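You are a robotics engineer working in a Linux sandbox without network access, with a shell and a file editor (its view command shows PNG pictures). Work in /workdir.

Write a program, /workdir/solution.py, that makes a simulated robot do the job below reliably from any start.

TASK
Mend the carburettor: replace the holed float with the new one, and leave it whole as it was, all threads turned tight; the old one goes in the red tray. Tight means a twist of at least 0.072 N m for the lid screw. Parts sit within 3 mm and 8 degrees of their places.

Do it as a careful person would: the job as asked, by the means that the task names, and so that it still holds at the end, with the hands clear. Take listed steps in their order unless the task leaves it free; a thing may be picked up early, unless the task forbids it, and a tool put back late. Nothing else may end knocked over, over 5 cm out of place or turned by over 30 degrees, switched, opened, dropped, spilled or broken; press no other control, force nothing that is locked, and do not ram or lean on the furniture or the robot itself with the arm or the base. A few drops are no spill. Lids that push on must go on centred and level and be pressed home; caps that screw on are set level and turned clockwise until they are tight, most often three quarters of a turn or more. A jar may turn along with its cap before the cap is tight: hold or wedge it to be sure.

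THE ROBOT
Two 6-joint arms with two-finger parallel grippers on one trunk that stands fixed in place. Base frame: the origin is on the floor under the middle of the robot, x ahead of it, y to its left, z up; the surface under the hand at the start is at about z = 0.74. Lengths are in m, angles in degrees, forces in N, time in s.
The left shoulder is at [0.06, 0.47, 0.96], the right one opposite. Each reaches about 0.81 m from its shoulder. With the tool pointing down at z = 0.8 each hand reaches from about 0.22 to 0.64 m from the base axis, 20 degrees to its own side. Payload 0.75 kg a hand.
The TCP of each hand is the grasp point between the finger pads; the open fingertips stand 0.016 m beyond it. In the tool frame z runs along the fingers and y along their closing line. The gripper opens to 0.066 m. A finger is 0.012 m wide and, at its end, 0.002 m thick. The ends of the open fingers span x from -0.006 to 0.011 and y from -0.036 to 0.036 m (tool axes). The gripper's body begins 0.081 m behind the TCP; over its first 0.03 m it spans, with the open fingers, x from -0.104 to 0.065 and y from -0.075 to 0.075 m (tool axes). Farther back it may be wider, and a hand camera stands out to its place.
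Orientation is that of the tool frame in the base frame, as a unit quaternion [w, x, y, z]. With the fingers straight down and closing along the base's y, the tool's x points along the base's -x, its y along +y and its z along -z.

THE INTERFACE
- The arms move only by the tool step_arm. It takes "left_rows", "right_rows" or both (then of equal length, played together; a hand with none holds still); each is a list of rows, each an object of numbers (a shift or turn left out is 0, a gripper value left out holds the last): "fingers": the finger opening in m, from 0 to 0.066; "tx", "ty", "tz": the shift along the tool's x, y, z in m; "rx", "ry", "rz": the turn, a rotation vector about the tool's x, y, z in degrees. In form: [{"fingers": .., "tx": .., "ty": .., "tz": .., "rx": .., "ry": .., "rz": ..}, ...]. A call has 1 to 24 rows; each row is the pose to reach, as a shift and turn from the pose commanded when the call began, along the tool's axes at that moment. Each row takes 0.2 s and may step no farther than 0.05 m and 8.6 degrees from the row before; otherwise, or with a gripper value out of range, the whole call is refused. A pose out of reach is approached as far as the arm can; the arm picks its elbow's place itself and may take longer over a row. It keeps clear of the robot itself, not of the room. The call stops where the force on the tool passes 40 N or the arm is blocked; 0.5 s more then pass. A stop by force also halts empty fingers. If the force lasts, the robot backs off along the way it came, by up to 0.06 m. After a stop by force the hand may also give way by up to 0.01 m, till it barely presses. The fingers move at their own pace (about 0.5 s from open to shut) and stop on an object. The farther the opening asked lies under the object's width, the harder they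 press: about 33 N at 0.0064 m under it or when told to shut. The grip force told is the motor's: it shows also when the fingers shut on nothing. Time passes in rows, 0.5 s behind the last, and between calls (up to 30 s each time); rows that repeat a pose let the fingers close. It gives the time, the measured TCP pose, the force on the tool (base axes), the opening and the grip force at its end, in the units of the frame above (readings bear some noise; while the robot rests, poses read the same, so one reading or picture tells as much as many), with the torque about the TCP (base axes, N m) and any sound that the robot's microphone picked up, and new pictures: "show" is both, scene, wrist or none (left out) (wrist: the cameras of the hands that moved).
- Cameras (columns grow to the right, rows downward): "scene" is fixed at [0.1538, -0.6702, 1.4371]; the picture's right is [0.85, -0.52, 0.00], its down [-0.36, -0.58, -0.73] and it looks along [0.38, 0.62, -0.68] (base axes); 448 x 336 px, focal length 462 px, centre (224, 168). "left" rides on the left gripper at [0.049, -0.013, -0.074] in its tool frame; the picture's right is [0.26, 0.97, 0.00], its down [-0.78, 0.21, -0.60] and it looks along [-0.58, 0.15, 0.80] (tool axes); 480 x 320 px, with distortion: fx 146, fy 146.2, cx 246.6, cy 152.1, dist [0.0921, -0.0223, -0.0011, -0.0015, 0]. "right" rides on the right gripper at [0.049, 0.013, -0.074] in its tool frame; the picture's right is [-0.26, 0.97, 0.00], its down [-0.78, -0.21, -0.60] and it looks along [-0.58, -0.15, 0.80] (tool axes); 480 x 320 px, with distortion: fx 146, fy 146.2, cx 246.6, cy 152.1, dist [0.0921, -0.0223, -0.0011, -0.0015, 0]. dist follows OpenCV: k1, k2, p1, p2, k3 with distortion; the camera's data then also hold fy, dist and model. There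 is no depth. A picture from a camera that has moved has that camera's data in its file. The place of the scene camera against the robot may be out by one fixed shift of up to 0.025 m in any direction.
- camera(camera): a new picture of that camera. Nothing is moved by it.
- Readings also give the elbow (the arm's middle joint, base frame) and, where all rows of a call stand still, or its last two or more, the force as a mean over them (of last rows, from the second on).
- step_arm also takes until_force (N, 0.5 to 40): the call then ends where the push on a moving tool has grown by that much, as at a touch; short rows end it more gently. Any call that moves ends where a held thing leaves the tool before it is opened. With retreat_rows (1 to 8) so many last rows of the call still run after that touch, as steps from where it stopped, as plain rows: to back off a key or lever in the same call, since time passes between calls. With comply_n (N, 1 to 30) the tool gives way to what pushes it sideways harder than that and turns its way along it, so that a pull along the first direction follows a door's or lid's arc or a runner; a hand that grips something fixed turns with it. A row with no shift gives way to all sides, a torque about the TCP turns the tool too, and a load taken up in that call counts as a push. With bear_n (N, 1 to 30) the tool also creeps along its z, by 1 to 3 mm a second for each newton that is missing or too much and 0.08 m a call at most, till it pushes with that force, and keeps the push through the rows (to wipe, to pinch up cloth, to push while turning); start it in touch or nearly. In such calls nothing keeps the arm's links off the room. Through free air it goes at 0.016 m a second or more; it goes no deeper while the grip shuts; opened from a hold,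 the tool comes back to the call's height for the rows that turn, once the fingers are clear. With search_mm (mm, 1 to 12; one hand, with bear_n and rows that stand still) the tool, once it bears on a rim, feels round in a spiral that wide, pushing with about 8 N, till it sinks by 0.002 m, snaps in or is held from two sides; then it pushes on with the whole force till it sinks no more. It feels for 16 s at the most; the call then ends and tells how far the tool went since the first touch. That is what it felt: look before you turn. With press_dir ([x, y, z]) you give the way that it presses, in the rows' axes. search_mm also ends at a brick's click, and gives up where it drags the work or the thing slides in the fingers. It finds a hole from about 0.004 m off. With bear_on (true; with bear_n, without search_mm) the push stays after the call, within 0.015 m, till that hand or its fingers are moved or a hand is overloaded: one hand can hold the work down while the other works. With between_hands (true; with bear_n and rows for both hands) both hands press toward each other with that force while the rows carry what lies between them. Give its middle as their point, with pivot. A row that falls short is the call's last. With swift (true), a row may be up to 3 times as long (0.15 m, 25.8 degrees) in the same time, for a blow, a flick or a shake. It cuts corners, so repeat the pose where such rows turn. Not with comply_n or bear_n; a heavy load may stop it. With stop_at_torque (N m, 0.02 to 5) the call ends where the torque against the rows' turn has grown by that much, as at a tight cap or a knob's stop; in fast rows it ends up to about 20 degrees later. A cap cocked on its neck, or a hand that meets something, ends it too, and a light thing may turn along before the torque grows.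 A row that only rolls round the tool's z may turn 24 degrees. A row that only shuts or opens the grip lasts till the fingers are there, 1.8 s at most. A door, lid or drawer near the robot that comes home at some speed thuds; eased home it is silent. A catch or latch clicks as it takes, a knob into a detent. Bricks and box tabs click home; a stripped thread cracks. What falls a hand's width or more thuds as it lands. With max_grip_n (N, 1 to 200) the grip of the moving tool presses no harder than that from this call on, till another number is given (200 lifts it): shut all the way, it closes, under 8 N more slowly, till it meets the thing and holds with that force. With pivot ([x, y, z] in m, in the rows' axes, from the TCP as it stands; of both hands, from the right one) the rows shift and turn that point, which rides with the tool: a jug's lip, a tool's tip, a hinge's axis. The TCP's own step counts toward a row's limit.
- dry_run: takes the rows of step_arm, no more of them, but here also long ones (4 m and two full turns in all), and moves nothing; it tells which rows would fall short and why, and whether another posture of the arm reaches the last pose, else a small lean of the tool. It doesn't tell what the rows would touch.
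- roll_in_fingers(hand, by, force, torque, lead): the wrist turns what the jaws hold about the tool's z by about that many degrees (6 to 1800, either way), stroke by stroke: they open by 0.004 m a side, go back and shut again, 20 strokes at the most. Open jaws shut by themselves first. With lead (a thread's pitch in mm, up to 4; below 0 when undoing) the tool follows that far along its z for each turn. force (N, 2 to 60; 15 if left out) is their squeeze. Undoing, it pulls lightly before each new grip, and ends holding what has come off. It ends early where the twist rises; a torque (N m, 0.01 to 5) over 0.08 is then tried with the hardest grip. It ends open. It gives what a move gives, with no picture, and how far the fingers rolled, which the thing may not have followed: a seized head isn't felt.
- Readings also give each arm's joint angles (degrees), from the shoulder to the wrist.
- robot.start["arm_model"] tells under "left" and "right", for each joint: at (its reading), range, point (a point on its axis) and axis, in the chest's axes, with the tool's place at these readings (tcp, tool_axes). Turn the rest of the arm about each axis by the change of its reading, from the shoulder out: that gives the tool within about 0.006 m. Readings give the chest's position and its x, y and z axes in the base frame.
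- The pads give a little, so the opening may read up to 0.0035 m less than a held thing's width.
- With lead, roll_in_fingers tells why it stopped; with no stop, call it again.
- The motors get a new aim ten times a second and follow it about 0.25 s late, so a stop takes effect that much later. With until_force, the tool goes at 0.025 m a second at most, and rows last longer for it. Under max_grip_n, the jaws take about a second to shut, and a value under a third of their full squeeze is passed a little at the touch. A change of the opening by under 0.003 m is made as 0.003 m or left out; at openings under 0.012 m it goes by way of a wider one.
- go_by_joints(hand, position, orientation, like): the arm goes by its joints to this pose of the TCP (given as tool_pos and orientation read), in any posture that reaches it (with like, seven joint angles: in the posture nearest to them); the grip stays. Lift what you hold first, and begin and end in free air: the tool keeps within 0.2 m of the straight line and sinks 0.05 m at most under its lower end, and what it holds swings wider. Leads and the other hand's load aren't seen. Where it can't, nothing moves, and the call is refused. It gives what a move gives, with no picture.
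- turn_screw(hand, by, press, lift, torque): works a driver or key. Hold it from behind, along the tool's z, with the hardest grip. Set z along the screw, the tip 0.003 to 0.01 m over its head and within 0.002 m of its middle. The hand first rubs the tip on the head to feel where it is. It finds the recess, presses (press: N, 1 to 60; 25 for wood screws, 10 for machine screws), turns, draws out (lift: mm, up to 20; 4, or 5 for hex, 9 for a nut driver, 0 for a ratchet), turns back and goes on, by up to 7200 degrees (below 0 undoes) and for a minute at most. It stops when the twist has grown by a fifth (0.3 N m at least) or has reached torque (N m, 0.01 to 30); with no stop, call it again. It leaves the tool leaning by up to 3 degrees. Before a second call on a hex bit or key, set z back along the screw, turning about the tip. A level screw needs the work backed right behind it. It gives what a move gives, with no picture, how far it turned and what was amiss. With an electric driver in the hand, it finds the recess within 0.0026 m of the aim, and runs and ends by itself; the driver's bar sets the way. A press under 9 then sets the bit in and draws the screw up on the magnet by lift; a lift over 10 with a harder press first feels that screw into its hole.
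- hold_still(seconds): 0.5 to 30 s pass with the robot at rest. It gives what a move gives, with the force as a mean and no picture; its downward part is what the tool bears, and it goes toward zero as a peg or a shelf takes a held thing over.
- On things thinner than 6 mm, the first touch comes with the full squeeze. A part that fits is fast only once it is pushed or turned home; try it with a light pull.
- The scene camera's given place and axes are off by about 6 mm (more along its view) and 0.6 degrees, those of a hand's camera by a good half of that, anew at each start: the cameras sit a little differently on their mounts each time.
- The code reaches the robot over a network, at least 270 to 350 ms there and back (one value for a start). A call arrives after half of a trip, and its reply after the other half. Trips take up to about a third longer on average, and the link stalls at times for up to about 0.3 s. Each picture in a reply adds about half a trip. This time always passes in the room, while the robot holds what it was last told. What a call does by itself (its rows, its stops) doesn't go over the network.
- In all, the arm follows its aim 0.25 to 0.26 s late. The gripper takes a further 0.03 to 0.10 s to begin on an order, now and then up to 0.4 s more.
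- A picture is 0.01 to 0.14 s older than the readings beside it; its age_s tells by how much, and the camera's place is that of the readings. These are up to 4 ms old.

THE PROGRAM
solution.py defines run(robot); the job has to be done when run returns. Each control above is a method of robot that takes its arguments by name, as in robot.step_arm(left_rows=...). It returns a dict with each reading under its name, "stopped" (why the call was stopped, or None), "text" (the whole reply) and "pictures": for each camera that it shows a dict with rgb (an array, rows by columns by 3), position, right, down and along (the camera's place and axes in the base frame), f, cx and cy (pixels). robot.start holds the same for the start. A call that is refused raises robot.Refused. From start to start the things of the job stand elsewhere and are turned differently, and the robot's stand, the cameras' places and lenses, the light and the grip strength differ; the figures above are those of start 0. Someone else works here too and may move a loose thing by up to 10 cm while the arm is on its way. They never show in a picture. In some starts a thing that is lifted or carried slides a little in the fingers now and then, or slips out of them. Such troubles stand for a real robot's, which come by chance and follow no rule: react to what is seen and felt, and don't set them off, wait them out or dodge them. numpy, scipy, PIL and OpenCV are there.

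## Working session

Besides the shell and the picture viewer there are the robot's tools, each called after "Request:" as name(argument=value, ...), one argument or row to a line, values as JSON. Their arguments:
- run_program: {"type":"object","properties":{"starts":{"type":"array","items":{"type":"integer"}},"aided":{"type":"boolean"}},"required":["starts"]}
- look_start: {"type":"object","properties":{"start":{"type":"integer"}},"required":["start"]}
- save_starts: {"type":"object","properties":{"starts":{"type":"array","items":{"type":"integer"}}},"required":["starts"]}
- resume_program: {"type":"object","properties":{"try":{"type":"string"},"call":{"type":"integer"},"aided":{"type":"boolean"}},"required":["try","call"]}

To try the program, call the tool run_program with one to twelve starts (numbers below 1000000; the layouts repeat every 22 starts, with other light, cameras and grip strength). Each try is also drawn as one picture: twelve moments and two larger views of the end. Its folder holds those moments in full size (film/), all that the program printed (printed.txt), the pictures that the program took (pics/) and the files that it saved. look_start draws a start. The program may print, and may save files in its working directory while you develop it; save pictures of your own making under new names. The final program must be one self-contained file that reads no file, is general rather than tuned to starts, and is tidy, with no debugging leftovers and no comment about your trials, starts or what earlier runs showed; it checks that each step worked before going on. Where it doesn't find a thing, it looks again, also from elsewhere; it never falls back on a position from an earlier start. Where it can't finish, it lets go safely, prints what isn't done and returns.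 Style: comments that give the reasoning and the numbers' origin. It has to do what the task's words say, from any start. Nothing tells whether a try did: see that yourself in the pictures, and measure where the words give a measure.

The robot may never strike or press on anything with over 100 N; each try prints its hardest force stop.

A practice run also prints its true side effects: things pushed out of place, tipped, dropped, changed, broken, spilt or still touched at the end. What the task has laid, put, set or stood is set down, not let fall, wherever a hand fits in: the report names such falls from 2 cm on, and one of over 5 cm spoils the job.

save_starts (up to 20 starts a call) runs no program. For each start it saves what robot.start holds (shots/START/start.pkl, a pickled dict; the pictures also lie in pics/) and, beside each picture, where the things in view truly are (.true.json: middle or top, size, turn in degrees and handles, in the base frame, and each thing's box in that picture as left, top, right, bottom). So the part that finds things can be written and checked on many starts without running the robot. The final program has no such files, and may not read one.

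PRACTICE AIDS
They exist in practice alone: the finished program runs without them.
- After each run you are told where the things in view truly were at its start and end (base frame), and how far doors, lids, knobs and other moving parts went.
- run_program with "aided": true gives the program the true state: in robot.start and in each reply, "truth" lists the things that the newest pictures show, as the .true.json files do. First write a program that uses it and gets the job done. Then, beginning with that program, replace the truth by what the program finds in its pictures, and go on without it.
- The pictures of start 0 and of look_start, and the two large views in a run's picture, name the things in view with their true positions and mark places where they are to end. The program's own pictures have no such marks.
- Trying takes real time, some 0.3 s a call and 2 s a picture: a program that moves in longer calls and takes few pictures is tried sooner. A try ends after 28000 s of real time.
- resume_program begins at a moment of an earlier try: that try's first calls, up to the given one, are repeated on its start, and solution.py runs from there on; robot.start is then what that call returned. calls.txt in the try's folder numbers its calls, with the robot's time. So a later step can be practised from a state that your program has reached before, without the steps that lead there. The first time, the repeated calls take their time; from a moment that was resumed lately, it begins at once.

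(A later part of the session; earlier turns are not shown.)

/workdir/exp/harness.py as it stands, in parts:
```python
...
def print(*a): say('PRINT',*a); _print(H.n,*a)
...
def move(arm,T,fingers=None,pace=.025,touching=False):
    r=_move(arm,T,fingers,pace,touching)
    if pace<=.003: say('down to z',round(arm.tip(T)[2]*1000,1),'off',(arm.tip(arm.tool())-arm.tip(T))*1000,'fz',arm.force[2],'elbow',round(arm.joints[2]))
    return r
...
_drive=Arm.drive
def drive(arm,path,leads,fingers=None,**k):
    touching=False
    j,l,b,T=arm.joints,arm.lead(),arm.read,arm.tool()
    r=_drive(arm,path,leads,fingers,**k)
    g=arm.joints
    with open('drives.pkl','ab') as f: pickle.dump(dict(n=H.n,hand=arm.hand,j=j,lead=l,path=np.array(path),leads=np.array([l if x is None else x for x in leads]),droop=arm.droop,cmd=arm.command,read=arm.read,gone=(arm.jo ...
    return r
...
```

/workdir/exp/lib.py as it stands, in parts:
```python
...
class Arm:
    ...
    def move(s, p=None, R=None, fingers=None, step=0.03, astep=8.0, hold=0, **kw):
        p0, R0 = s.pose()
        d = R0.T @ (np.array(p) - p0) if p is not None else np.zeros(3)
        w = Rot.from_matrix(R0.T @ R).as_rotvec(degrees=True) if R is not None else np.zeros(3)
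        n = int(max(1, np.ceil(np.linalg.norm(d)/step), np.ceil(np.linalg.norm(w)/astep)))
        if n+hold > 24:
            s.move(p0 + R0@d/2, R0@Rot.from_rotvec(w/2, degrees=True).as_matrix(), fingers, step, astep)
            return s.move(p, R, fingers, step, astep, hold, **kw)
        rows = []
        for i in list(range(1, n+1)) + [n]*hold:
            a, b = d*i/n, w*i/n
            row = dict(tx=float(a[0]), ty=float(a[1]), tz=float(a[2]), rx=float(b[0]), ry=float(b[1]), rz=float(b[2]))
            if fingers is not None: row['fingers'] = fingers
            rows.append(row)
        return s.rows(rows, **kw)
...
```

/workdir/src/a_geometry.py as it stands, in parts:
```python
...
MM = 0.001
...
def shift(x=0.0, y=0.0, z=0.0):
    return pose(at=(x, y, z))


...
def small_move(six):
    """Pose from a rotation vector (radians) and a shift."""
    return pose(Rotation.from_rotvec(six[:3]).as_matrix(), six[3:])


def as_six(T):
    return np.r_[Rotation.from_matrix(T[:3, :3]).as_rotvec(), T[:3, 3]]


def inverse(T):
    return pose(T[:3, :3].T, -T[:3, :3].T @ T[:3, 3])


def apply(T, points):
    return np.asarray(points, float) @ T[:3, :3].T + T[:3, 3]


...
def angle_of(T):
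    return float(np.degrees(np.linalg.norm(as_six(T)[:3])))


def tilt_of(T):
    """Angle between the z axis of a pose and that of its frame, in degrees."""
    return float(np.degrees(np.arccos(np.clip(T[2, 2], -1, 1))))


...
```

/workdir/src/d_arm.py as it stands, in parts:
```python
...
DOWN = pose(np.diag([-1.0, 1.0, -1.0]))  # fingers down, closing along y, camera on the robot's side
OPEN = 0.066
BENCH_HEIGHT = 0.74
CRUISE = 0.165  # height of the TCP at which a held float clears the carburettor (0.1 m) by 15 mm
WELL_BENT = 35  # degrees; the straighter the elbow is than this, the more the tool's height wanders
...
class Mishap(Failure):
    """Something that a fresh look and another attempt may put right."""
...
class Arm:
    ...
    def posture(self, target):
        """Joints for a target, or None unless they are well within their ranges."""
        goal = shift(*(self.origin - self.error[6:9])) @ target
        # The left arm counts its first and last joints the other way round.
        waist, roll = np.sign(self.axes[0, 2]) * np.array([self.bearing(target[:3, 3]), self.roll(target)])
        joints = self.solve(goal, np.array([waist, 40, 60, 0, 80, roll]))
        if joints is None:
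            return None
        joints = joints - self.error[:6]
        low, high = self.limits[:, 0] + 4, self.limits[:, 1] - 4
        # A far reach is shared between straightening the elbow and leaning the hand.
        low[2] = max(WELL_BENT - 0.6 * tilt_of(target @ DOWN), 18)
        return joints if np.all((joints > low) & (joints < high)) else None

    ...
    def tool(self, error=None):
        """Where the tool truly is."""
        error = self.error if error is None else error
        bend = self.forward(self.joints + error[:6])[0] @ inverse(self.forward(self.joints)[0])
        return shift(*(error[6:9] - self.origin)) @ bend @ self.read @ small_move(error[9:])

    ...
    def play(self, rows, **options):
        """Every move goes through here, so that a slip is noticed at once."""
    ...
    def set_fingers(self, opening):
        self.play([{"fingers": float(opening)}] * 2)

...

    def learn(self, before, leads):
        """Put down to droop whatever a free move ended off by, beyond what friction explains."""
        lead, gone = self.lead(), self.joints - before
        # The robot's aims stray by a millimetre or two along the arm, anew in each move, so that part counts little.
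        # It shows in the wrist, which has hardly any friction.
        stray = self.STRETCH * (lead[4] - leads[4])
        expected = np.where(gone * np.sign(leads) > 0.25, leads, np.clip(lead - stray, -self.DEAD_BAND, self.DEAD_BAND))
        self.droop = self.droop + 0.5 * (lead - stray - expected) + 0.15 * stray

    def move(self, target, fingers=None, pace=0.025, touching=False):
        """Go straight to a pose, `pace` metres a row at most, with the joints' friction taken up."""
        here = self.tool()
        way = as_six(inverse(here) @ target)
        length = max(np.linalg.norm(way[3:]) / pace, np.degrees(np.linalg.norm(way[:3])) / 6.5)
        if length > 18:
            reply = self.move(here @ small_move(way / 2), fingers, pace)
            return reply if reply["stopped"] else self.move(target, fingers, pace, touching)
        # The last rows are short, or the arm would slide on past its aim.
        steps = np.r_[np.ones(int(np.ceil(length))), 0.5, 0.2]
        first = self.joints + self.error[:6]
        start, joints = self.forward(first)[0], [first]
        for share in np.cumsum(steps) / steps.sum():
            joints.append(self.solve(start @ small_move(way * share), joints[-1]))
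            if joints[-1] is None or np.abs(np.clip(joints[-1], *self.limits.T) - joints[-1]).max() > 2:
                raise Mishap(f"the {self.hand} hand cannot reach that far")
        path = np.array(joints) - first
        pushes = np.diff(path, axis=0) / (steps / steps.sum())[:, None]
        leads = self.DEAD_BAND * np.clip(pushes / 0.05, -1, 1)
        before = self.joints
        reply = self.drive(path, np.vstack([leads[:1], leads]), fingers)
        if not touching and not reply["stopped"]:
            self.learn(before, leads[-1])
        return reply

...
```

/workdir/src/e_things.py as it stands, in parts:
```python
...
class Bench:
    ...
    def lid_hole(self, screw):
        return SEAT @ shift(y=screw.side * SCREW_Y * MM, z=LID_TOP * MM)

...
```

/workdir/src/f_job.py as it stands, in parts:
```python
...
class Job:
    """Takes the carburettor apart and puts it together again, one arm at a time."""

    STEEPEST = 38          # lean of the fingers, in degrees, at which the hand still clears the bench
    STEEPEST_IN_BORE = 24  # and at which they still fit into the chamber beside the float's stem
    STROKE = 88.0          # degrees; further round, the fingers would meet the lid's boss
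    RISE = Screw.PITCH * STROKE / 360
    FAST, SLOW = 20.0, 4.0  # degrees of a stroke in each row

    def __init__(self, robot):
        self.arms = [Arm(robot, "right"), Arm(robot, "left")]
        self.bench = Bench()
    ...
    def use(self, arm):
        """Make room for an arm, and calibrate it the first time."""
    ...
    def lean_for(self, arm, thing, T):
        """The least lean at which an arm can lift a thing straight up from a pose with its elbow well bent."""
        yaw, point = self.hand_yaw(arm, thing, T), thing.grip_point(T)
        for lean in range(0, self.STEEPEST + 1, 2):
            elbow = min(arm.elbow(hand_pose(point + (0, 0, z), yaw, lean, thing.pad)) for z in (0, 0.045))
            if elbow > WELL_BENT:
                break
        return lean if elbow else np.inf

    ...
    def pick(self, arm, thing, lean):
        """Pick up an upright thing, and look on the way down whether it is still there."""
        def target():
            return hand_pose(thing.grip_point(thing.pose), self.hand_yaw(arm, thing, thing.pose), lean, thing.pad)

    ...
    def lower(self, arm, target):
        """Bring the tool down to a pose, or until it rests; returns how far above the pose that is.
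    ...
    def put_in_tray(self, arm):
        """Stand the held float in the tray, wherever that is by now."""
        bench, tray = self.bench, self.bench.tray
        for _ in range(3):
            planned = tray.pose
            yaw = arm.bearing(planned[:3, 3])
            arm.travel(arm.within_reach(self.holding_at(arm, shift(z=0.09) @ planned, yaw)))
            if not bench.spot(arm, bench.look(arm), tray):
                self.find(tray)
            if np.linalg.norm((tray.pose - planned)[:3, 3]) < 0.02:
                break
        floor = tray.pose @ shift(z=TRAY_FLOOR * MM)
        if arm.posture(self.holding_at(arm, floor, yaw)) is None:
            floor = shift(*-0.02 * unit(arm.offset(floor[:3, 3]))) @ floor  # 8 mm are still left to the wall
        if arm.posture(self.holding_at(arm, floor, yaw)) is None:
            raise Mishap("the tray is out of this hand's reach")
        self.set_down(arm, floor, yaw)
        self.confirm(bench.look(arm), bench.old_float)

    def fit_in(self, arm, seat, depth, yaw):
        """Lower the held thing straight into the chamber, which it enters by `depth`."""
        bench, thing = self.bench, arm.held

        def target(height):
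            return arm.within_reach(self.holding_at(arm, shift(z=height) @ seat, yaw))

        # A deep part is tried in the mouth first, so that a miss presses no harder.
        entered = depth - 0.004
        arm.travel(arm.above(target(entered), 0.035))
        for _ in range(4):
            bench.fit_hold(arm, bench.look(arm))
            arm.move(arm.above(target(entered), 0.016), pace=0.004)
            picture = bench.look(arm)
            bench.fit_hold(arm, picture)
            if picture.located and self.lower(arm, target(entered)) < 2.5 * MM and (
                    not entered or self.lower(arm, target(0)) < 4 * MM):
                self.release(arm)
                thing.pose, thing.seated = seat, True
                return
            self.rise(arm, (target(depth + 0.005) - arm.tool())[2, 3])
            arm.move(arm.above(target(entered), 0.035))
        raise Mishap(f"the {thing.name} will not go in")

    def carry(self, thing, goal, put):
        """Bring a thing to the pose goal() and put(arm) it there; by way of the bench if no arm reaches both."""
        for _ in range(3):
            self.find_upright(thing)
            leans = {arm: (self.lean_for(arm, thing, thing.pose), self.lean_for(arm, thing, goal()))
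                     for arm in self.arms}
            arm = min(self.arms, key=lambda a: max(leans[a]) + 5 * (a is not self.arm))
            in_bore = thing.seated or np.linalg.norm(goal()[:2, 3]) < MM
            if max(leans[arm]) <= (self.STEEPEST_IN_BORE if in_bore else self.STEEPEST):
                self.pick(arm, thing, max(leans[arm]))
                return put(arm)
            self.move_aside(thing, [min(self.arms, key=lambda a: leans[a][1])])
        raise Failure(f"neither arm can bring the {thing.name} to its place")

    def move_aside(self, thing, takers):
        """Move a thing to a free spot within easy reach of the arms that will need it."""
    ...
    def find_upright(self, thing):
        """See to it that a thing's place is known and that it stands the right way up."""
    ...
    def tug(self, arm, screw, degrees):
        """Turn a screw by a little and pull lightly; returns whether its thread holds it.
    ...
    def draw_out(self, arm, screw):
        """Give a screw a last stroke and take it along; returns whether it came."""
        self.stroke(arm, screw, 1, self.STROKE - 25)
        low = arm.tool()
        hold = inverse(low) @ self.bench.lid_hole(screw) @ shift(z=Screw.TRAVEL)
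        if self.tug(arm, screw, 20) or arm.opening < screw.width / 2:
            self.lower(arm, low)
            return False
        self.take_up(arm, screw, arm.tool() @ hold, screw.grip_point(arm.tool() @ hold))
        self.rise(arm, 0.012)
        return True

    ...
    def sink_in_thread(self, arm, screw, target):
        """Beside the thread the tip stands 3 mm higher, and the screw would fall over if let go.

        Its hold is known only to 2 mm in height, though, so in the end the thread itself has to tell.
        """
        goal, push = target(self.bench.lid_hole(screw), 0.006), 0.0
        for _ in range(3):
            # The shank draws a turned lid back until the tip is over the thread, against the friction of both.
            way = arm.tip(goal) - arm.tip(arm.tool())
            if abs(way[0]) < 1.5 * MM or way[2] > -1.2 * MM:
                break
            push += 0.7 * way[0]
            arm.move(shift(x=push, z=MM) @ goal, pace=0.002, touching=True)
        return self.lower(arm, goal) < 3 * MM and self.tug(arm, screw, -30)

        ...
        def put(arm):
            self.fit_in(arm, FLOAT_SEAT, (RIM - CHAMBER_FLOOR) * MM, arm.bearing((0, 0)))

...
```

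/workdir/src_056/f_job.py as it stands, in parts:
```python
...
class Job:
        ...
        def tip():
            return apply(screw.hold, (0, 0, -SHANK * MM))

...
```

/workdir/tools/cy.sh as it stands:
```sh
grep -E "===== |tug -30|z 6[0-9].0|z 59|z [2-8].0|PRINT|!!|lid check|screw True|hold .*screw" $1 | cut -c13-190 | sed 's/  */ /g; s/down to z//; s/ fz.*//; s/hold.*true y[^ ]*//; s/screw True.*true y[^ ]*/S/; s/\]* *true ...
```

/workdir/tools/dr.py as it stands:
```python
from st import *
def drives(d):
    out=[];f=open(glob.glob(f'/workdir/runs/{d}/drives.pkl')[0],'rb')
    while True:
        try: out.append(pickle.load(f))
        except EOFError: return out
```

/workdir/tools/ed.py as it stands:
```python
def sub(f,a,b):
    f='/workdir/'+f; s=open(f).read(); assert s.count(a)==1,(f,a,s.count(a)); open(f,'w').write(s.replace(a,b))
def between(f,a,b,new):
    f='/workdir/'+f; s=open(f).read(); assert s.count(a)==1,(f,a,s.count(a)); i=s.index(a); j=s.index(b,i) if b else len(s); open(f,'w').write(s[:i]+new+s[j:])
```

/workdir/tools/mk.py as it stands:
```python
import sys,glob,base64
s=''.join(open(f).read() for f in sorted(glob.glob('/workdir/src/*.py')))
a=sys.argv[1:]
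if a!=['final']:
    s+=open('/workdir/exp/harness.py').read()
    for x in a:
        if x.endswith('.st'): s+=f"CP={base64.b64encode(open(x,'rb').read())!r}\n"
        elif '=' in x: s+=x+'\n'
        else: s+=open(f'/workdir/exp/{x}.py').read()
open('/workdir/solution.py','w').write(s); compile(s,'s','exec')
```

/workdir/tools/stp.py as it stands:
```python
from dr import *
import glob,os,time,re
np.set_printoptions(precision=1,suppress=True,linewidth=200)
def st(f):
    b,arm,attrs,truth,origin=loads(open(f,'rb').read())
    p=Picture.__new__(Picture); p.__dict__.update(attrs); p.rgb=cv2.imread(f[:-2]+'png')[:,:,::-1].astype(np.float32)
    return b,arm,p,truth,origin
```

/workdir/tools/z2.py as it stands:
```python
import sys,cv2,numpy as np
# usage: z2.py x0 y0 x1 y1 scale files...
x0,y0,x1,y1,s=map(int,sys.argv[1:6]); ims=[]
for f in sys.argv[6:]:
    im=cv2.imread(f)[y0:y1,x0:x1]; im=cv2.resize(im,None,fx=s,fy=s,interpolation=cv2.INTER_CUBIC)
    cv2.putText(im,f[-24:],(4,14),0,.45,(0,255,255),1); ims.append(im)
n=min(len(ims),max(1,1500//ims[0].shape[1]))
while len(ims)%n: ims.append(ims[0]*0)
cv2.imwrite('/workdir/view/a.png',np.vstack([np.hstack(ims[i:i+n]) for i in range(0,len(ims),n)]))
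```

```bash
cd /workdir; cat > tools/t25.py <<'E'
from stp import *
import sys
D=drives(sys.argv[1])
for d in D:
    if int(sys.argv[2])<=d['n']<=int(sys.argv[3]):
        print(d['n'],'j',d['j'],'plan',d['path'][-1],'gone',d['gone'],'lead0',d['lead'],'droop',d['droop'],len(d['path']),'cmd-read',(d['cmd']-d['read'])[:3,3]*1000,round(angle_of(inverse(d['cmd'])@d['read']),1))
E
./py tools/t25.py 093_start122 250 260; ./py tools/t25.py 093_start113 278 284;  ./py tools/t25.py 093_start90 378 382; ./py tools/t25.py 093_start90 389 391
```

```text
250 j [57.1 51.1 45.9 -2.7 53.5  2.1] plan [-0.6  4.6 -5.4  1.8  4.3 -0.9] gone [-0.6  4.9 -6.2  1.7  4.7 -1.1] lead0 [ 0.1  0.7  0.9 -0.4 -0.3  0.5] droop [ 0.   0.3  0.1 -0.1 -0.3 -0. ] 9 cmd-read [ 3.9 -0.9 20. ] 2.1
252 j [56.5 56.  39.7 -1.  58.2  1. ] plan [-0.6  5.4 -8.1  2.   5.6 -0.7] gone [-0.5  5.3 -8.8  1.9  5.8 -0.9] lead0 [-0.3  0.3  0.6  0.3 -0.4 -0.2] droop [-0.   0.4  0.1  0.1 -0.4  0. ] 9 cmd-read [ 4.1 -0.  14.5] 1.4
253 j [56.  61.3 30.9  0.9 64.   0.1] plan [-0.1  1.  -0.8  0.3  0.8  0.1] gone [-0.1  1.5 -1.9  0.   1.3  0.5] lead0 [-0.4  0.9  0.4  0.2 -0.  -0.2] droop [-0.   0.4  0.1  0.1 -0.4  0. ] 6 cmd-read [ 4.3 -0.6 19.6] 2.1
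254 j [55.9 62.8 29.   0.9 65.3  0.6] plan [ 0.  -0.1  5.8 -0.1 -5.9 -0.2] gone [ 0.1  0.7  4.   0.  -5.2 -0.4] lead0 [-0.3 -0.   1.3  0.2 -0.7  0. ] droop [-0.   0.4  0.1  0.1 -0.4  0. ] 13 cmd-read [-1.1 -1.3 13.6] 1.2
256 j [56.  63.5 32.2  0.8 61.1  0.2] plan [ 0.  -0.9 -3.1 -0.   3.9  0. ] gone [-0.1  0.2 -5.5  0.1  5.1  0.1] lead0 [ 0.1 -0.2  3.2  0.  -1.8 -0.4] droop [-0.   0.4  0.1  0.1 -0.4  0. ] 8 cmd-read [ 2.4 -3.9 36.7] 3.6
257 j [55.9 63.7 26.7  0.9 66.2  0.3] plan [-0.  -1.5 -6.9 -0.   6.9  0. ] gone [  0.    1.8 -13.    0.    9.6   0.3] lead0 [ 0.  -1.7  2.  -0.1 -1.1  0.1] droop [-0.   0.1  0.4  0.1 -0.6  0. ] 6 cmd-read [ 0.  -0.5 24.5] 2.3
258 j [55.9 65.5 13.7  0.9 75.8  0.6] plan [ -1.3 -13.1  23.4   0.2  -2.9  -1.6] gone [ 0.   0.  -0.6  0.  -0.8  0. ] lead0 [ 0. -8.  8. -0. -8.  0.] droop [-0.  -1.  -1.1  0.1 -1.8 -0.1] 5 cmd-read [-6.3 40.3 51.8] 2.3
278 j [54.4 50.6 46.3 -3.1 67.1  2.4] plan [-0.6  5.3 -8.   1.5  4.7 -0.9] gone [-0.7  5.1 -8.   1.5  4.4 -1.3] lead0 [ 0.3 -0.6 -0.2 -0.2  0.   0.4] droop [-0.1 -1.3  2.5 -0.1 -1.8  0.1] 7 cmd-read [ 3.8  1.9 19.3] 2.0
280 j [53.7 55.7 38.3 -1.6 71.5  1.1] plan [-0.5  5.9 -8.1  1.5  6.  -0.5] gone [-0.5  6.6 -9.7  1.4  6.8 -0.5] lead0 [-0.3  1.1 -0.7  0.   0.5 -0.2] droop [-0.1 -1.4  2.8 -0.2 -1.8  0.2] 11 cmd-read [ 3.6  1.  19.3] 2.3
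281 j [53.2 62.3 28.6 -0.2 78.3  0.6] plan [ 0.1  0.5  5.   0.1 -5.6  0.1] gone [ 0.1 -1.3  2.4  0.  -3.6  0.4] lead0 [-0.2 -0.2  1.9  0.1 -1.2 -0.2] droop [-0.1 -1.4  2.8 -0.2 -1.8  0.2] 14 cmd-read [ -6.2   3.9 -17.8] 0.9
283 j [53.3 61.  31.  -0.2 74.7  1. ] plan [-0.  -0.1 -3.5  0.   3.7 -0. ] gone [ 0.   3.2 -0.1 -0.1  0.3  0.1] lead0 [-0.  -0.9 -1.3  0.   1.2 -0. ] droop [-0.1 -1.4  2.8 -0.2 -1.8  0.2] 8 cmd-read [ 7.7 -7.1 77.1] 5.9
378 j [ 42.6  53.2  50.3  12.7  64.4 -51.8] plan [ 0.1  0.5 -0.2 -0.  -0.1 -0.2] gone [ 0.   0.2 -0.4  0.   0.  -0.5] lead0 [-0.3  0.9 -0.7 -0.   0.4  0.3] droop [-0.   0.2  0.4  0.2 -0.5 -0.1] 5 cmd-read [ 0.2 -5.1 11.8] 1.8
379 j [ 42.6  53.4  49.9  12.7  64.4 -52.3] plan [-0.   0.7 -0.2  0.2  0.1  0.3] gone [ 0.   0.2 -0.5  0.1  0.5  0.5] lead0 [ 0.3  0.9  0.2  0.  -0.5 -0.1] droop [-0.   0.2  0.4  0.2 -0.5 -0.1] 6 cmd-read [ 2.4 -2.4  9.9] 1.4
380 j [ 42.6  53.6  49.4  12.8  64.9 -51.8] plan [ -1.4  13.2 -25.5   3.   20.7 -27.3] gone [ -1.5  14.  -27.5   3.3  22.1 -26.7] lead0 [ 0.   1.2 -0.  -0.1 -0.2  0.3] droop [-0.   0.2  0.4  0.2 -0.5 -0.1] 8 cmd-read [ 5.3 -1.  12.7] 2.2
381 j [ 41.1  67.6  21.9  16.1  87.  -78.5] plan [ 0.1 -0.2 -1.1 -0.1  1.2  0.2] gone [ 0.   1.  -6.7 -0.2  3.9  1.1] lead0 [-0.2 -0.2  2.1 -0.1 -1.6 -1. ] droop [-0.   0.2  0.4  0.2 -0.5 -0.1] 6 cmd-read [-1.3 -4.  16.4] 1.9
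382 j [ 41.1  68.6  15.2  15.9  90.9 -77.4] plan [-0.1 -8.6  8.8  0.3 -3.1 -1.1] gone [ 0.  -6.8  5.6  0.3 -1.7 -0.6] lead0 [ 0.3 -4.8  8.  -0.1 -5.3 -1.3] droop [-0.   0.2  0.4  0.2 -0.5 -0.1] 12 cmd-read [ 2.8  1.7 31.3] 3.1
389 j [ 42.7  53.   50.6  12.5  64.2 -51.8] plan [ 0.   0.6 -0.3  0.3 -0.2 -0.3] gone [ 0.   0.3 -0.1  0.  -0.1  0. ] lead0 [-0.4  1.2 -1.1  0.3  0.5  0.1] droop [ 0.  -0.1  0.9  0.1 -0.7 -0. ] 5 cmd-read [ 2.4 -3.9 14.3] 2.0
390 j [ 42.7  53.3  50.5  12.5  64.1 -51.8] plan [ -1.4  11.7 -22.4   3.1  19.  -28. ] gone [ -1.3  12.  -23.7   3.   20.2 -27.5] lead0 [ 0.   1.1 -0.7  0.4 -0.  -0.6] droop [ 0.  -0.1  0.9  0.1 -0.7 -0. ] 8 cmd-read [ 5.4 -0.5 13.2] 2.2
```

```bash
cd /workdir; cat > /tmp/e.py <<'E'
from ed import *
G,V,M,A,T,J=('src/'+n+'.py' for n in 'a_geometry b_vision c_models d_arm e_things f_job'.split())
sub(A,'tilt_of(target @ DOWN), 18)','tilt_of(target @ DOWN), 29)')
between(A,'    def drive(','    def learn(','''    def drive(self, path, leads, fingers=None, swift=False):
        """Play joint changes `path`, with each joint's aim led by `leads`; a lead of None keeps the last aim."""
        before, aims = self.command, [self.command]
        for change, lead in zip(path, leads):
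            last = aims[-1]
            way = np.zeros(6) if lead is None else as_six(inverse(last) @ self.aim(self.joints + change, lead))
            # A row may step by 0.05 m and 0.15 radians, or by three times as much if it is swift.
            count = 1 + int(max(np.linalg.norm(way[3:]) / 0.048, np.linalg.norm(way[:3]) / 0.146) / (3 if swift else 1))
            aims += [last @ small_move(way * (k + 1) / count) for k in range(count)]
        rows = []
        for self.command in aims[1:MOST_ROWS + 1]:
            six = as_six(inverse(before) @ self.command)
            six[:3] = np.degrees(six[:3])
            rows.append(dict(zip(("rx", "ry", "rz", "tx", "ty", "tz"), six.tolist())))
            if fingers is not None:
                rows[-1]["fingers"] = float(fingers)
        try:
            return self.play(rows, swift=swift)
        except self.robot.Refused as refusal:
            self.command = before
            raise Mishap(f"a move was refused ({refusal})") from refusal

''')
sub(A,'''        rows = []
        for self.command in aims[1:MOST_ROWS + 1]:
            six = as_six(inverse(before) @ self.command)
''','''        aims, rows = aims[1:MOST_ROWS + 1], []
        self.command = aims[-1]
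        for aim in aims:
            six = as_six(inverse(before) @ aim)
''')
sub(A,'OPEN = 0.066\n','OPEN = 0.066\nMOST_ROWS = 24\n')
sub(A,'''        if not touching and not reply["stopped"]:
''','''        if not touching and not reply["stopped"] and self.joints[2] > 24:  # a straighter elbow misses by chance
''')
sub(J,'STEEPEST = 38 ','STEEPEST = 42 ')
sub(J,'''            if elbow > WELL_BENT:
''','''            if elbow > WELL_BENT + 8 * (np.linalg.norm(point[:2]) < 0.01):  # the chamber leaves little play
''')
sub(J,'''        for _ in range(3):
            self.find_upright(thing)
''','''        for _ in range(4):
            self.find_upright(thing)
''')
sub(J,'''            if max(leans[arm]) <= (self.STEEPEST_IN_BORE if in_bore else self.STEEPEST):
                self.pick(arm, thing, max(leans[arm]))
                return put(arm)
            self.move_aside(thing, [min(self.arms, key=lambda a: leans[a][1])])
''','''            if max(leans[arm]) > (self.STEEPEST_IN_BORE if in_bore else self.STEEPEST):
                self.move_aside(thing, [min(self.arms, key=lambda a: leans[a][1])])
            elif arm not in self.calibrated:
                self.use(arm)  # its reach may turn out to be a centimetre less, so choose again
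            else:
                self.pick(arm, thing, max(leans[arm]))
                return put(arm)
''')
sub(J,'self.tug(arm, screw, -30)','self.tug(arm, screw, -10)')
sub(J,'''        if self.tug(arm, screw, 20) or arm.opening < screw.width / 2:
            self.lower(arm, low)
            return False
''','''        held_back = self.tug(arm, screw, 20)
        if arm.opening < screw.width / 2:  # the thread has pulled it out of the fingers
            arm.set_fingers(screw.opening)
            held_back = True
        if held_back:
            self.lower(arm, low)
            return False
''')
E
./py /tmp/e.py; awk 'length>120{print FILENAME": "FNR": "length}' src/*.py; ls runs/093_start90/cp*
```

```text
runs/093_start90/cp00_0.st
runs/093_start90/cp01_26.st
runs/093_start90/cp02_112.st
runs/093_start90/cp03_208.st
runs/093_start90/cp04_227.st
runs/093_start90/cp05_248.st
runs/093_start90/cp06_272.st
runs/093_start90/cp07_316.st
runs/093_start90/cp08_350.st
runs/093_start90/cp09_397.st
runs/093_start90/cp10_570.st
```

```bash
cd /workdir; python tools/mk.py runs/093_start90/cp07_316.st SIDE=-1 NC=10 cyc
```

```text
(no output)
```

Request:
resume_program(
  try="093_start90",
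  call=316,
  aided=true,
)

```text
start 90: the program ran to its end; ended at 1414 s after 341 calls; force stops 1, the hardest at 40 N; side effects: cb screw1 is still touched; picture: runs/094_start90/film.png
truly, at the start (base frame, m): new float middle [0.559, 0.199, 0.766], turned 70.0 degrees; float chamber lid middle [0.483, 0.06, 0.821], turned -90.0 degrees; red tray top [0.344, 0.134, 0.744], turned 107.0 degrees; cross screwdriver middle [0.376, -0.065, 0.755], turned 58.0 degrees; finned head middle [0.398, -0.3, 0.755], turned -90.0 degrees; red tray middle [0.344, 0.134, 0.751], turned -73.0 degrees; new barrel middle [0.556, -0.315, 0.778], turned -90.0 degrees; brass washer middle [0.378, -0.41, 0.757], turned -90.0 degrees; head nut middle [0.326, -0.41, 0.754], turned -90.0 degrees; screw block middle [0.638, 0.016, 0.746], turned -97.0 degrees; new piston middle [0.483, -0.425, 0.762], turned -90.0 degrees; brass washer middle [0.378, -0.457, 0.757], turned -90.0 degrees; head nut middle [0.326, -0.457, 0.754], turned -90.0 degrees
truly, at the end (base frame, m): float chamber lid middle [0.483, 0.06, 0.821], turned -85.0 degrees; lid screw middle [0.357, 0.022, 0.748], turned -59.0 degrees; lid screw middle [0.485, 0.027, 0.874], turned -56.0 degrees; holed float middle [0.344, 0.133, 0.77], turned -96.0 degrees; cross screwdriver middle [0.376, -0.065, 0.755], turned 58.0 degrees; screw block middle [0.638, 0.016, 0.746], turned -97.0 degrees; red tray middle [0.344, 0.134, 0.751], turned -73.0 degrees; head nut middle [0.326, -0.41, 0.754], turned -90.0 degrees; head nut middle [0.326, -0.457, 0.754], turned -90.0 degrees; brass washer middle [0.378, -0.41, 0.757], turned -90.0 degrees; head nut middle [0.326, -0.504, 0.754], turned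 -90.0 degrees; finned head middle [0.398, -0.3, 0.755], turned -90.0 degrees; carburettor leaflet middle [0.788, 0.045, 0.873], turned -91.0 degrees; head nut middle [0.326, -0.551, 0.754], turned -90.0 degrees; small parts board middle [0.353, -0.535, 0.751], turned -90.0 degrees; new piston middle [0.483, -0.425, 0.762], turned -90.0 degrees
549 !! None stopped in row 5 (left hand): the force on the tool passed its limit at 40 N (the readings are from after the stop); the commanded pose is now the measured one
657 FAILED Failure('the right screw will not go into its hole')
```

```bash
cd /workdir; bash tools/cy.sh runs/094_start90/log.txt | sed 's/\( S t0|\)\+/ S|/g'
```

```text
 
 in 0| S| 12.4 off [-3.6 2.3 0.2]| S| lid 0.8 | t5| 65 [0.2 0.3 1. ]| 61 [0.4 0.2 2.5]| 
 out 0| 
 in 1| S| lid -0.6 | t4| 65 [ 1.2 -0.5 1.2]| 61 [ 0.2 -0.4 2. ]| 
 out 1| 
 in 2| S| lid 0.9 | t5| 65 [ 0.7 -0.2 0.7]| 61 [ 1.4 -1.2 4.3]| 59 [ 0.3 -0.6 3.7]| 
 out 2| 
 in 3| S| lid 1.8 | t4| 65 [ 0.6 -0.7 1.4]| 64 [ 3.5 -0.7 2.3]| 64 [ 3.2 -0.1 1.2]| 61 [ 1.9 -0.5 5.3]| 59 [ 2. -0.8 7.3]| lid 2.7 | t3| 65 [-0.1 -0.3 0.9]| 61 [ 1.6 -0.3 4.6]| 59 [ 1.9 -1. 6.8]| lid 1.8 | t2| 65 [ 0.6 -0.4 0.4]| !! None stopped in row 5 (left hand): the force on the tool passed its limit at 40 N (the readings are from after the stop); the commanded pose is now the measured one| 64 [-0.6 -1.2 -1. ]| 61 [-0.3 -0.7 -0.9]| lid 1.6 | t11| 65 [-0.3 0.7 0.7]| 61 [ 1.4 -0.4 1.7]| lid 1.5 | t11| 65 [0.3 0.3 1.2]| 61 [ 1.3 -0.3 -0. ]| lid 1.5 | t12| 65 [-0.4 0.9 1.1]| 61 [ 2.2 -0.9 3.3]| 59 [-0.2 -0.1 1.7]| lid 2.2 | t12| 65 [-0.6 0.8 0.2]| 61 [0.7 0.5 1. ]| lid 1.9 | t12| 65 [-0.7 0.4 0.3]| 61 [ 2.4 -1.1 4.1]| 59 [-0.2 0.4 1.2]| lid 2.8 | t12| 65 [0.5 0.5 1.7]| 64 [ 0.3 1.5 -1.8]| 61 [0.1 1.5 0.7]| lid 2.8 | t12| 65 [0.2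 1. 0.9]| 64 [ 0.6 0.8 -0.6]| 61 [-0.5 0.3 1.1]| lid 2.6 | t12| 65 [-0.6 0.2 1.1]| 61 [ 1.1 -0.3 1.7]| lid 2.7 | t12| 65 [-0.8 1.1 0.4]| 61 [-0.1 1.6 -0.4]| lid 3.2 | t13| 65 [-0.6 0.4 0.1]| 61 [1. 0.8 1.4]|== in',k); job.persist(job.put_back,s)|
```

```bash
cd /workdir; sed -i 's/tug -30/tug -[0-9]*/g' tools/cy.sh; grep -B8 -A22 '!!' runs/094_start90/log.txt | cut -c1-170;  ./py tools/t25.py 094_start90 547 553; grep tug runs/094_start90/log.txt
```

```text
 539   1173   lowered 2.8
 541   1177   down to z 74.8 off [-0.3  0.3 -3. ] fz -3.4 elbow 44
 541   1177   tug -10 False [-0.   0.1  6. ] [ 0.8 -1.1 -3.4]
 544   1182   lid check True 1.8 ] true y-87 t0 
 547   1188   look l [ -1.7 -30.1 110.6] yaw -90 lean 19.3 138/146 True corr [ 0.1 -0.3  0. ] 0.3
 547   1188   hold [ 4.  -0.  14.5] right screw est [ -0.9 -31.1  91.2] y-19 t2 ERR [ 0.1 -0.1  0.2] true y-103 t2
 548   1192   down to z 65.0 off [ 0.6 -0.4  0.4] fz 0.7 elbow 50
 548   1192   lowered -1.6
 549   1193   !! None stopped in row 5 (left hand): the force on the tool passed its limit at 40 N (the readings are from after the stop); the commanded pose is now the m
 549   1193   down to z 64.0 off [-0.6 -1.2 -1. ] fz -0.6 elbow 51
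 550   1195   down to z 61.0 off [-0.3 -0.7 -0.9] fz 2.4 elbow 51
 550   1195   lowered -2.9
 552   1199   down to z 69.1 off [ 1.3 -0.9 -3.5] fz -4.6 elbow 45
 552   1199   tug -10 False [ 1.4 -0.9  5.5] [ 3.2 -3.4 -4.6]
 555   1204   lid check True 1.6 ] true y-88 t0 
 558   1210   look l [ -2.2 -27.9 109.4] yaw -90 lean 19.4 133/141 True corr [-0.2 -0.3  0. ] 0.3
 558   1210   hold [ 4.  -0.  14.5] right screw est [ -1.3 -29.   90. ] y-19 t3 ERR [ -0.3  -1.  -12. ] true y-47 t11
 559   1213   down to z 65.0 off [-0.3  0.7  0.7] fz 0.7 elbow 52
 559   1213   lowered -1.3
 560   1215   down to z 61.0 off [ 1.4 -0.4  1.7] fz 1.8 elbow 52
 560   1215   lowered -0.3
 562   1219   down to z 71.7 off [ 0.5  1.8 -2.5] fz -3.4 elbow 46
 562   1219   tug -10 False [0.8 1.6 6.5] [ 0.   0.2 -3.4]
 565   1224   lid check True 1.5 ] true y-88 t0 
 568   1230   look l [ -1.3 -31.5 109.4] yaw -91 lean 19.4 134/145 True corr [ 0.  -0.2 -0.2] 0.2
 568   1230   hold [ 4.  -0.  14.5] right screw est [ -0.4 -32.6  90. ] y-19 t3 ERR [  0.6  -0.6 -12. ] true y-47 t11
 569   1233   down to z 65.0 off [0.3 0.3 1.2] fz 1.2 elbow 50
 569   1233   lowered -0.8
 570   1235   down to z 61.0 off [ 1.3 -0.3 -0. ] fz 1.5 elbow 51
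 570   1235   lowered -2.0
 572   1239   down to z 70.0 off [ 0.4  0.7 -2.4] fz -3.1 elbow 45
548 j [ 43.   48.8  55.3  12.2  60.9 -52.3] plan [-0.5  4.1 -4.4  0.8  3.   0. ] gone [-0.5  4.3 -4.9  0.8  3.4  0.2] lead0 [-0.4  0.9 -0.4  0.1  0.   0.1] droop [-0.1  0.2  0.4  0.2 -0.6 -0.3] 10 cmd-read [ 5.1 -0.6 16.2] 2.2
549 j [ 42.5  53.1  50.4  13.   64.3 -52.1] plan [ 0.2 -0.9  2.1 -0.1 -1.6 -0.1] gone [ 0.2 -0.1  0.8  0.1 -0.4 -0.5] lead0 [-0.3  0.4  0.4 -0.  -0.4  0.3] droop [-0.1  0.2  0.4  0.2 -0.6 -0.3] 5 cmd-read [ 3.7 -3.3 22.4] 2.5
550 j [ 42.7  53.   51.2  13.1  63.9 -52.6] plan [-0.1  0.1  0.3 -0.2 -0.5  0.3] gone [ 0.   0.3 -0.1 -0.3 -0.3  0.4] lead0 [ 0.  0. -0. -0.  0. -0.] droop [-0.1  0.2  0.4  0.2 -0.6 -0.3] 4 cmd-read [ 4.5  2.  13. ] 1.7
551 j [ 42.7  53.3  51.1  12.8  63.6 -52.2] plan [ -0.6   2.9  -5.1   1.6   4.9 -10.2] gone [-0.6  2.8 -5.5  1.7  4.9 -9.8] lead0 [-0.4  0.4  0.9  0.1 -0.4  0.1] droop [-0.1  0.2  0.4  0.2 -0.6 -0.3] 5 cmd-read [ 5.1  0.8 13. ] 1.7
552 j [ 42.1  56.1  45.6  14.5  68.5 -62. ] plan [-0.1 -0.6 -0.5 -0.1  1.6  0.1] gone [ 0.  -0.3 -0.6 -0.3  0.9  0.4] lead0 [-0.4  0.8  0.2  0.1  0.  -0.6] droop [-0.1  0.2  0.4  0.2 -0.6 -0.3] 6 cmd-read [ 6.8 -1.5 36.1] 3.3
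553 j [ 42.1  55.8  45.   14.2  69.4 -61.6] plan [-0.  -2.  -4.8 -0.5  6.5  1.9] gone [ 0.  -1.4 -5.5 -0.6  6.7  2. ] lead0 [-0.3 -1.2 -0.2 -0.   0.6  0.1] droop [-0.1  0.2  0.4  0.2 -0.6 -0.3] 13 cmd-read [ 3.1 -2.3 35.1] 3.6
 343    791   tug -10 True [-0.3  1.   1.9] [ -8.3   6.3 -16.5]
 361    829  tug 20 False [-0.3 -0.4  9.2] [-9.1 11.4 -0.4]
 405    911   tug -10 True [0.1 0.7 2.3] [ -6.2   4.8 -13.4]
 423    947  tug 20 False [ 2.8 -1.9  8.6] [ 4.5 -3.9  0.4]
 466   1030   tug -10 True [-0.1  0.3  0.9] [ -5.7   3.2 -14.5]
 484   1067  tug 20 False [ 2.2 -0.1 10.7] [-9.8 10.7  0.4]
 541   1177   tug -10 False [-0.   0.1  6. ] [ 0.8 -1.1 -3.4]
 552   1199   tug -10 False [ 1.4 -0.9  5.5] [ 3.2 -3.4 -4.6]
 562   1219   tug -10 False [0.8 1.6 6.5] [ 0.   0.2 -3.4]
 572   1239   tug -10 False [0.8 0.6 6.6] [ 0.3 -0.4 -3.1]
 583   1261   tug -10 False [0.3 1.5 5.4] [-0.4 -0.2 -3.6]
 593   1282   tug -10 False [-0.1  0.2 10.8] [-7.2  6.2 -1.2]
 604   1304   tug -10 False [-0.3 -0.3  7.7] [-1.7  0.5 -3.7]
 615   1326   tug -10 False [-0.4  0.8  6.6] [ 1.5 -2.  -3.9]
 626   1348   tug -10 False [0.5 0.6 6.6] [ 0.9 -1.8 -3.4]
 636   1369   tug -10 False [-0.1  0.8  5.3] [ 0.2 -0.4 -3.4]
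 646   1389   tug -10 False [-0.8  1.4  5.8] [ 1.2 -1.8 -3.9]
 656   1410   tug -10 False [0.5 1.7 7.8] [-3.5  3.3 -2.9]
```

```bash
cd /workdir; ./py tools/z2.py 170 100 330 220 4 runs/094_start90/p0547.png runs/094_start90/p0555.png runs/094_start90/p0558.png runs/094_start90/p0568.png; cat > /tmp/a.py <<'E'
from stp import *
for n in (547,558,568):
    b,arm,p,tr,o=st(f'runs/094_start90/p0{n}.st'); print(arm.opening,arm.grip,[ (t['centre'],t['tilt'],apply(inverse(arm.tool()),np.array(t['centre'])-o)*1000) for t in tr if t['name']=='lid screw' and 'centre' in t])
E
./py /tmp/a.py; grep -n "grip 0" runs/094_start90/log.txt | cut -c1-120; sed -n '/===== in 3/,/!!/p' runs/094_start90/log.txt | grep -E "hold|screw True|down" | cut -c1-140
```

```text
0.0078 26.4 [([0.357, 0.022, 0.748], 0, array([  24.7, -128.2,   94.9])), ([0.482, 0.029, 0.831], 2, array([ 5.6, -0.1, 18.9]))]
0.0061 26.6 [([0.357, 0.022, 0.748], 0, array([  22.1, -128.1,   93.9])), ([0.482, 0.032, 0.842], 11, array([2.3, 0.8, 7.1]))]
0.0061 26.2 [([0.357, 0.022, 0.748], 0, array([  24.9, -129.1,   92.7])), ([0.482, 0.028, 0.842], 11, array([ 2. , -0. ,  7.2]))]
15: 331    767   grip 0.0078 26.0 [-46.  132.3  25.9] yaw -89 lean 18.0 [ 3.5  0.  11.7]
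65: 393    886   grip 0.0078 25.8 [-43.2 130.4  25.9] yaw -90 lean 18.2 [ 3.   0.  11.9]
117: 453   1003   grip 0.0078 26.0 [-43.2 132.6  26.4] yaw -89 lean 18.0 [ 2.3  0.  12.6]
173: 517   1128   grip 0.0078 25.8 [-42.3 132.1  26.6] yaw -90 lean 18.2 [ 2.8  0.  12.6]
 499   1093   screw True [ 6.4  1.6 30.1] right screw est [-41.8 129.8   7.3] y-19 t0 ERR [ 1.2 -0.2 -0.7] true y-102 t0
 500   1097   down to z 12.4 off [-2.5  2.7  0. ] fz 2.5 elbow 100
 501   1097   screw True [ 2.1  2.2 15.1] right screw est [-42.1 130.3   7.3] y-19 t0 ERR [ 0.9  0.3 -0.7] true y-102 t0
 503   1103   down to z 12.4 off [-0.9  1.   0.3] fz 2.4 elbow 100
 504   1103   screw True [ 3.2  1.3 15. ] right screw est [-41.6 130.2   7.3] y-19 t0 ERR [ 1.4  0.2 -0.7] true y-102 t0
 506   1108   down to z 12.4 off [-1.8  0.5 -0.2] fz 2.1 elbow 100
 507   1108   screw True [ 3.6  1.8 14.3] right screw est [-41.6 130.2   7.3] y-19 t0 ERR [ 1.4  0.2 -0.7] true y-102 t0
 509   1114   down to z 12.4 off [-1.8  0.2 -0.4] fz 1.8 elbow 100
 510   1114   screw True [ 4.1  1.6 14. ] right screw est [-41.9 130.5   7.3] y-19 t0 ERR [ 1.1  0.5 -0.7] true y-102 t0
 512   1120   down to z 12.4 off [-1.5  0.2 -0.1] fz 1.7 elbow 100
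 513   1120   screw True [ 4.3  1.4 14.3] right screw est [-42.1 130.9   7.3] y-19 t0 ERR [ 0.9  0.9 -0.7] true y-102 t0
 515   1126   down to z 12.4 off [-0.1  0.6 -0.1] fz 1.8 elbow 100
 516   1126   screw True [ 3.4  0.3 14.5] right screw est [-41.9 130.8   7.3] y-19 t0 ERR [ 1.1  0.8 -0.7] true y-102 t0
 525   1144   hold [ 3.6 -0.  14.5] right screw est [  0.5 -31.5  91.3] y-19 t3 ERR [-0.5  0.5  0.3] true y-102 t4
 526   1147   down to z 65.0 off [ 0.6 -0.7  1.4] fz 0.9 elbow 51
 527   1149   down to z 64.0 off [ 3.5 -0.7  2.3] fz -0.6 elbow 52
 528   1151   down to z 64.0 off [ 3.2 -0.1  1.2] fz -1.6 elbow 53
 529   1153   down to z 61.0 off [ 1.9 -0.5  5.3] fz 4.3 elbow 51
 530   1155   down to z 59.0 off [ 2.  -0.8  7.3] fz 5.4 elbow 50
 536   1166   hold [ 4.  -0.  14.5] right screw est [ -0.4 -31.2  89.8] y-19 t3 ERR [-0.4  0.8 -0.2] true y-103 t3
 537   1169   down to z 65.0 off [-0.1 -0.3  0.9] fz 1.1 elbow 51
 538   1171   down to z 61.0 off [ 1.6 -0.3  4.6] fz 3.9 elbow 51
 539   1173   down to z 59.0 off [ 1.9 -1.   6.8] fz 4.7 elbow 50
 541   1177   down to z 74.8 off [-0.3  0.3 -3. ] fz -3.4 elbow 44
 547   1188   hold [ 4.  -0.  14.5] right screw est [ -0.9 -31.1  91.2] y-19 t2 ERR [ 0.1 -0.1  0.2] true y-103 t2
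 548   1192   down to z 65.0 off [ 0.6 -0.4  0.4] fz 0.7 elbow 50
```

View /workdir/view/a.png

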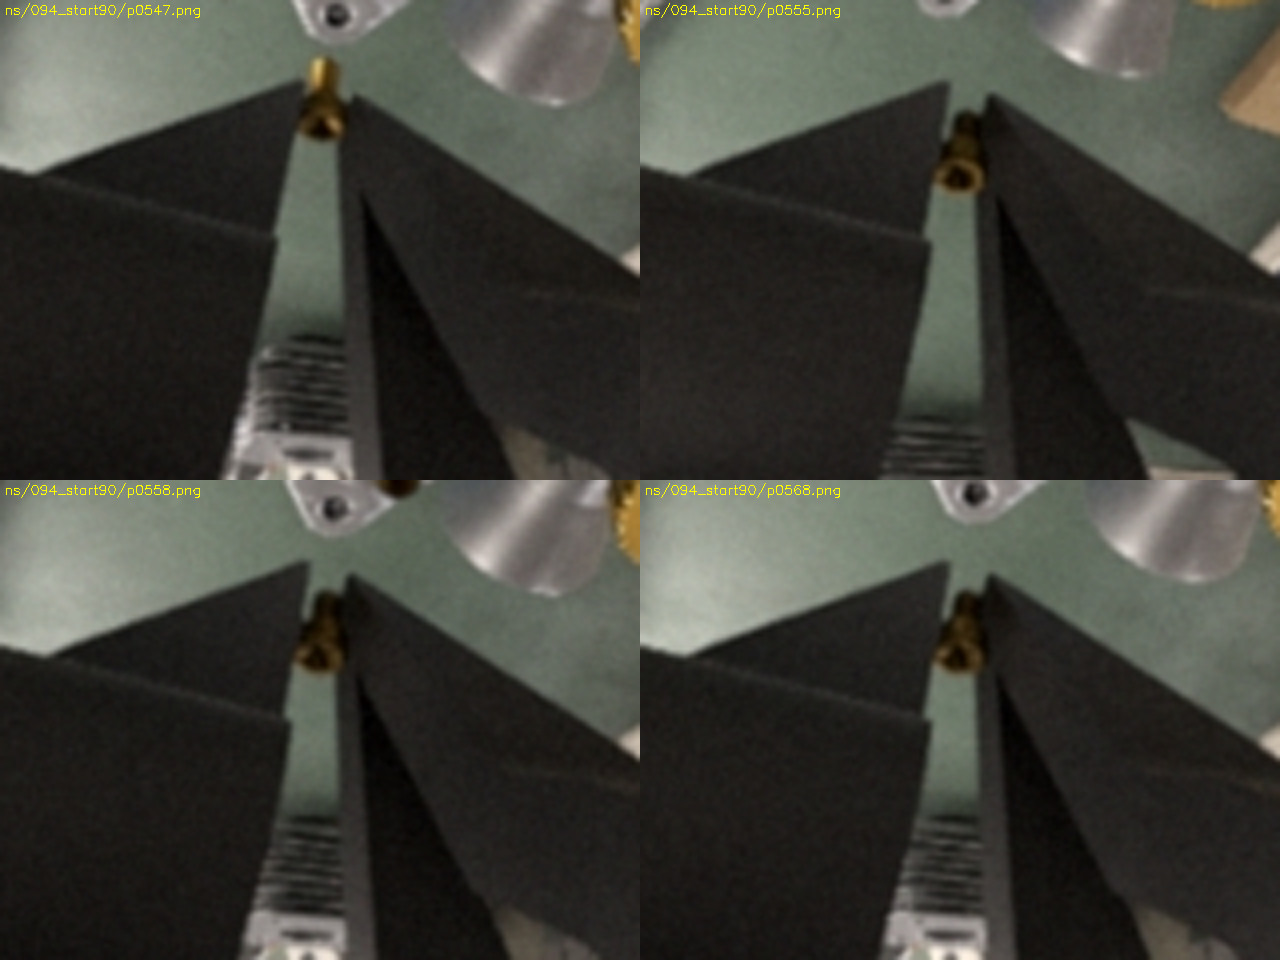

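```bash
cd /workdir; cat > /tmp/e.py <<'E'
from ed import *
J='src/f_job.py'
between(J,'''        goal, push = target(''','''        return self.lower(arm, goal) < 3''','''        goal, push = target(self.bench.lid_hole(screw), 0.006), 0.0
        for gain in (0.0, 0.7, 0.7):
            # With the tip a millimetre clear of the flange, the shank draws a turned lid back over the thread.
            way = arm.tip(goal) - arm.tip(arm.tool())
            if abs(way[0]) < 1.2 * MM or way[2] > -1.5 * MM:
                break
            push += gain * way[0]
            arm.move(shift(x=push, z=0.004) @ goal, pace=0.002, touching=True)
''')
E
./py /tmp/e.py; python tools/mk.py runs/093_start90/cp07_316.st SIDE=-1 NC=14 cyc
```

```text
(no output)
```

Request:
resume_program(
  try="093_start90",
  call=316,
  aided=true,
)

```text
start 90: the program ran to its end; ended at 2574 s after 933 calls; force stops 0; side effects: none; picture: runs/095_start90/film.png
truly, at the start (base frame, m): new float middle [0.559, 0.199, 0.766], turned 70.0 degrees; float chamber lid middle [0.483, 0.06, 0.821], turned -90.0 degrees; red tray top [0.344, 0.134, 0.744], turned 107.0 degrees; cross screwdriver middle [0.376, -0.065, 0.755], turned 58.0 degrees; finned head middle [0.398, -0.3, 0.755], turned -90.0 degrees; red tray middle [0.344, 0.134, 0.751], turned -73.0 degrees; new barrel middle [0.556, -0.315, 0.778], turned -90.0 degrees; brass washer middle [0.378, -0.41, 0.757], turned -90.0 degrees; head nut middle [0.326, -0.41, 0.754], turned -90.0 degrees; screw block middle [0.638, 0.016, 0.746], turned -97.0 degrees; new piston middle [0.483, -0.425, 0.762], turned -90.0 degrees; brass washer middle [0.378, -0.457, 0.757], turned -90.0 degrees; head nut middle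 [0.326, -0.457, 0.754], turned -90.0 degrees
truly, at the end (base frame, m): float chamber lid middle [0.483, 0.06, 0.821], turned -92.0 degrees; lid screw middle [0.357, 0.022, 0.748], turned -59.0 degrees; lid screw middle [0.439, 0.191, 0.748], turned 74.0 degrees; holed float middle [0.344, 0.133, 0.77], turned -96.0 degrees; red tray top [0.344, 0.134, 0.744], turned 107.0 degrees; red tray middle [0.344, 0.134, 0.751], turned -73.0 degrees; head nut middle [0.326, -0.41, 0.754], turned -90.0 degrees; screw block middle [0.638, 0.016, 0.746], turned -97.0 degrees; head nut middle [0.326, -0.457, 0.754], turned -90.0 degrees; cross screwdriver middle [0.376, -0.065, 0.755], turned 58.0 degrees; brass washer middle [0.378, -0.41, 0.757], turned -90.0 degrees; head nut middle [0.326, -0.504, 0.754], turned -90.0 degrees; finned head middle [0.398, -0.3, 0.755], turned -90.0 degrees; head nut middle [0.326, -0.551, 0.754], turned -90.0 degrees; small parts board middle [0.353, -0.535, 0.751], turned -90.0 degrees; new piston middle [0.483, -0.425, 0.762], turned -90.0 degrees
1220 Trying again: the right screw slipped out of the fingers.
1249 DONE
```

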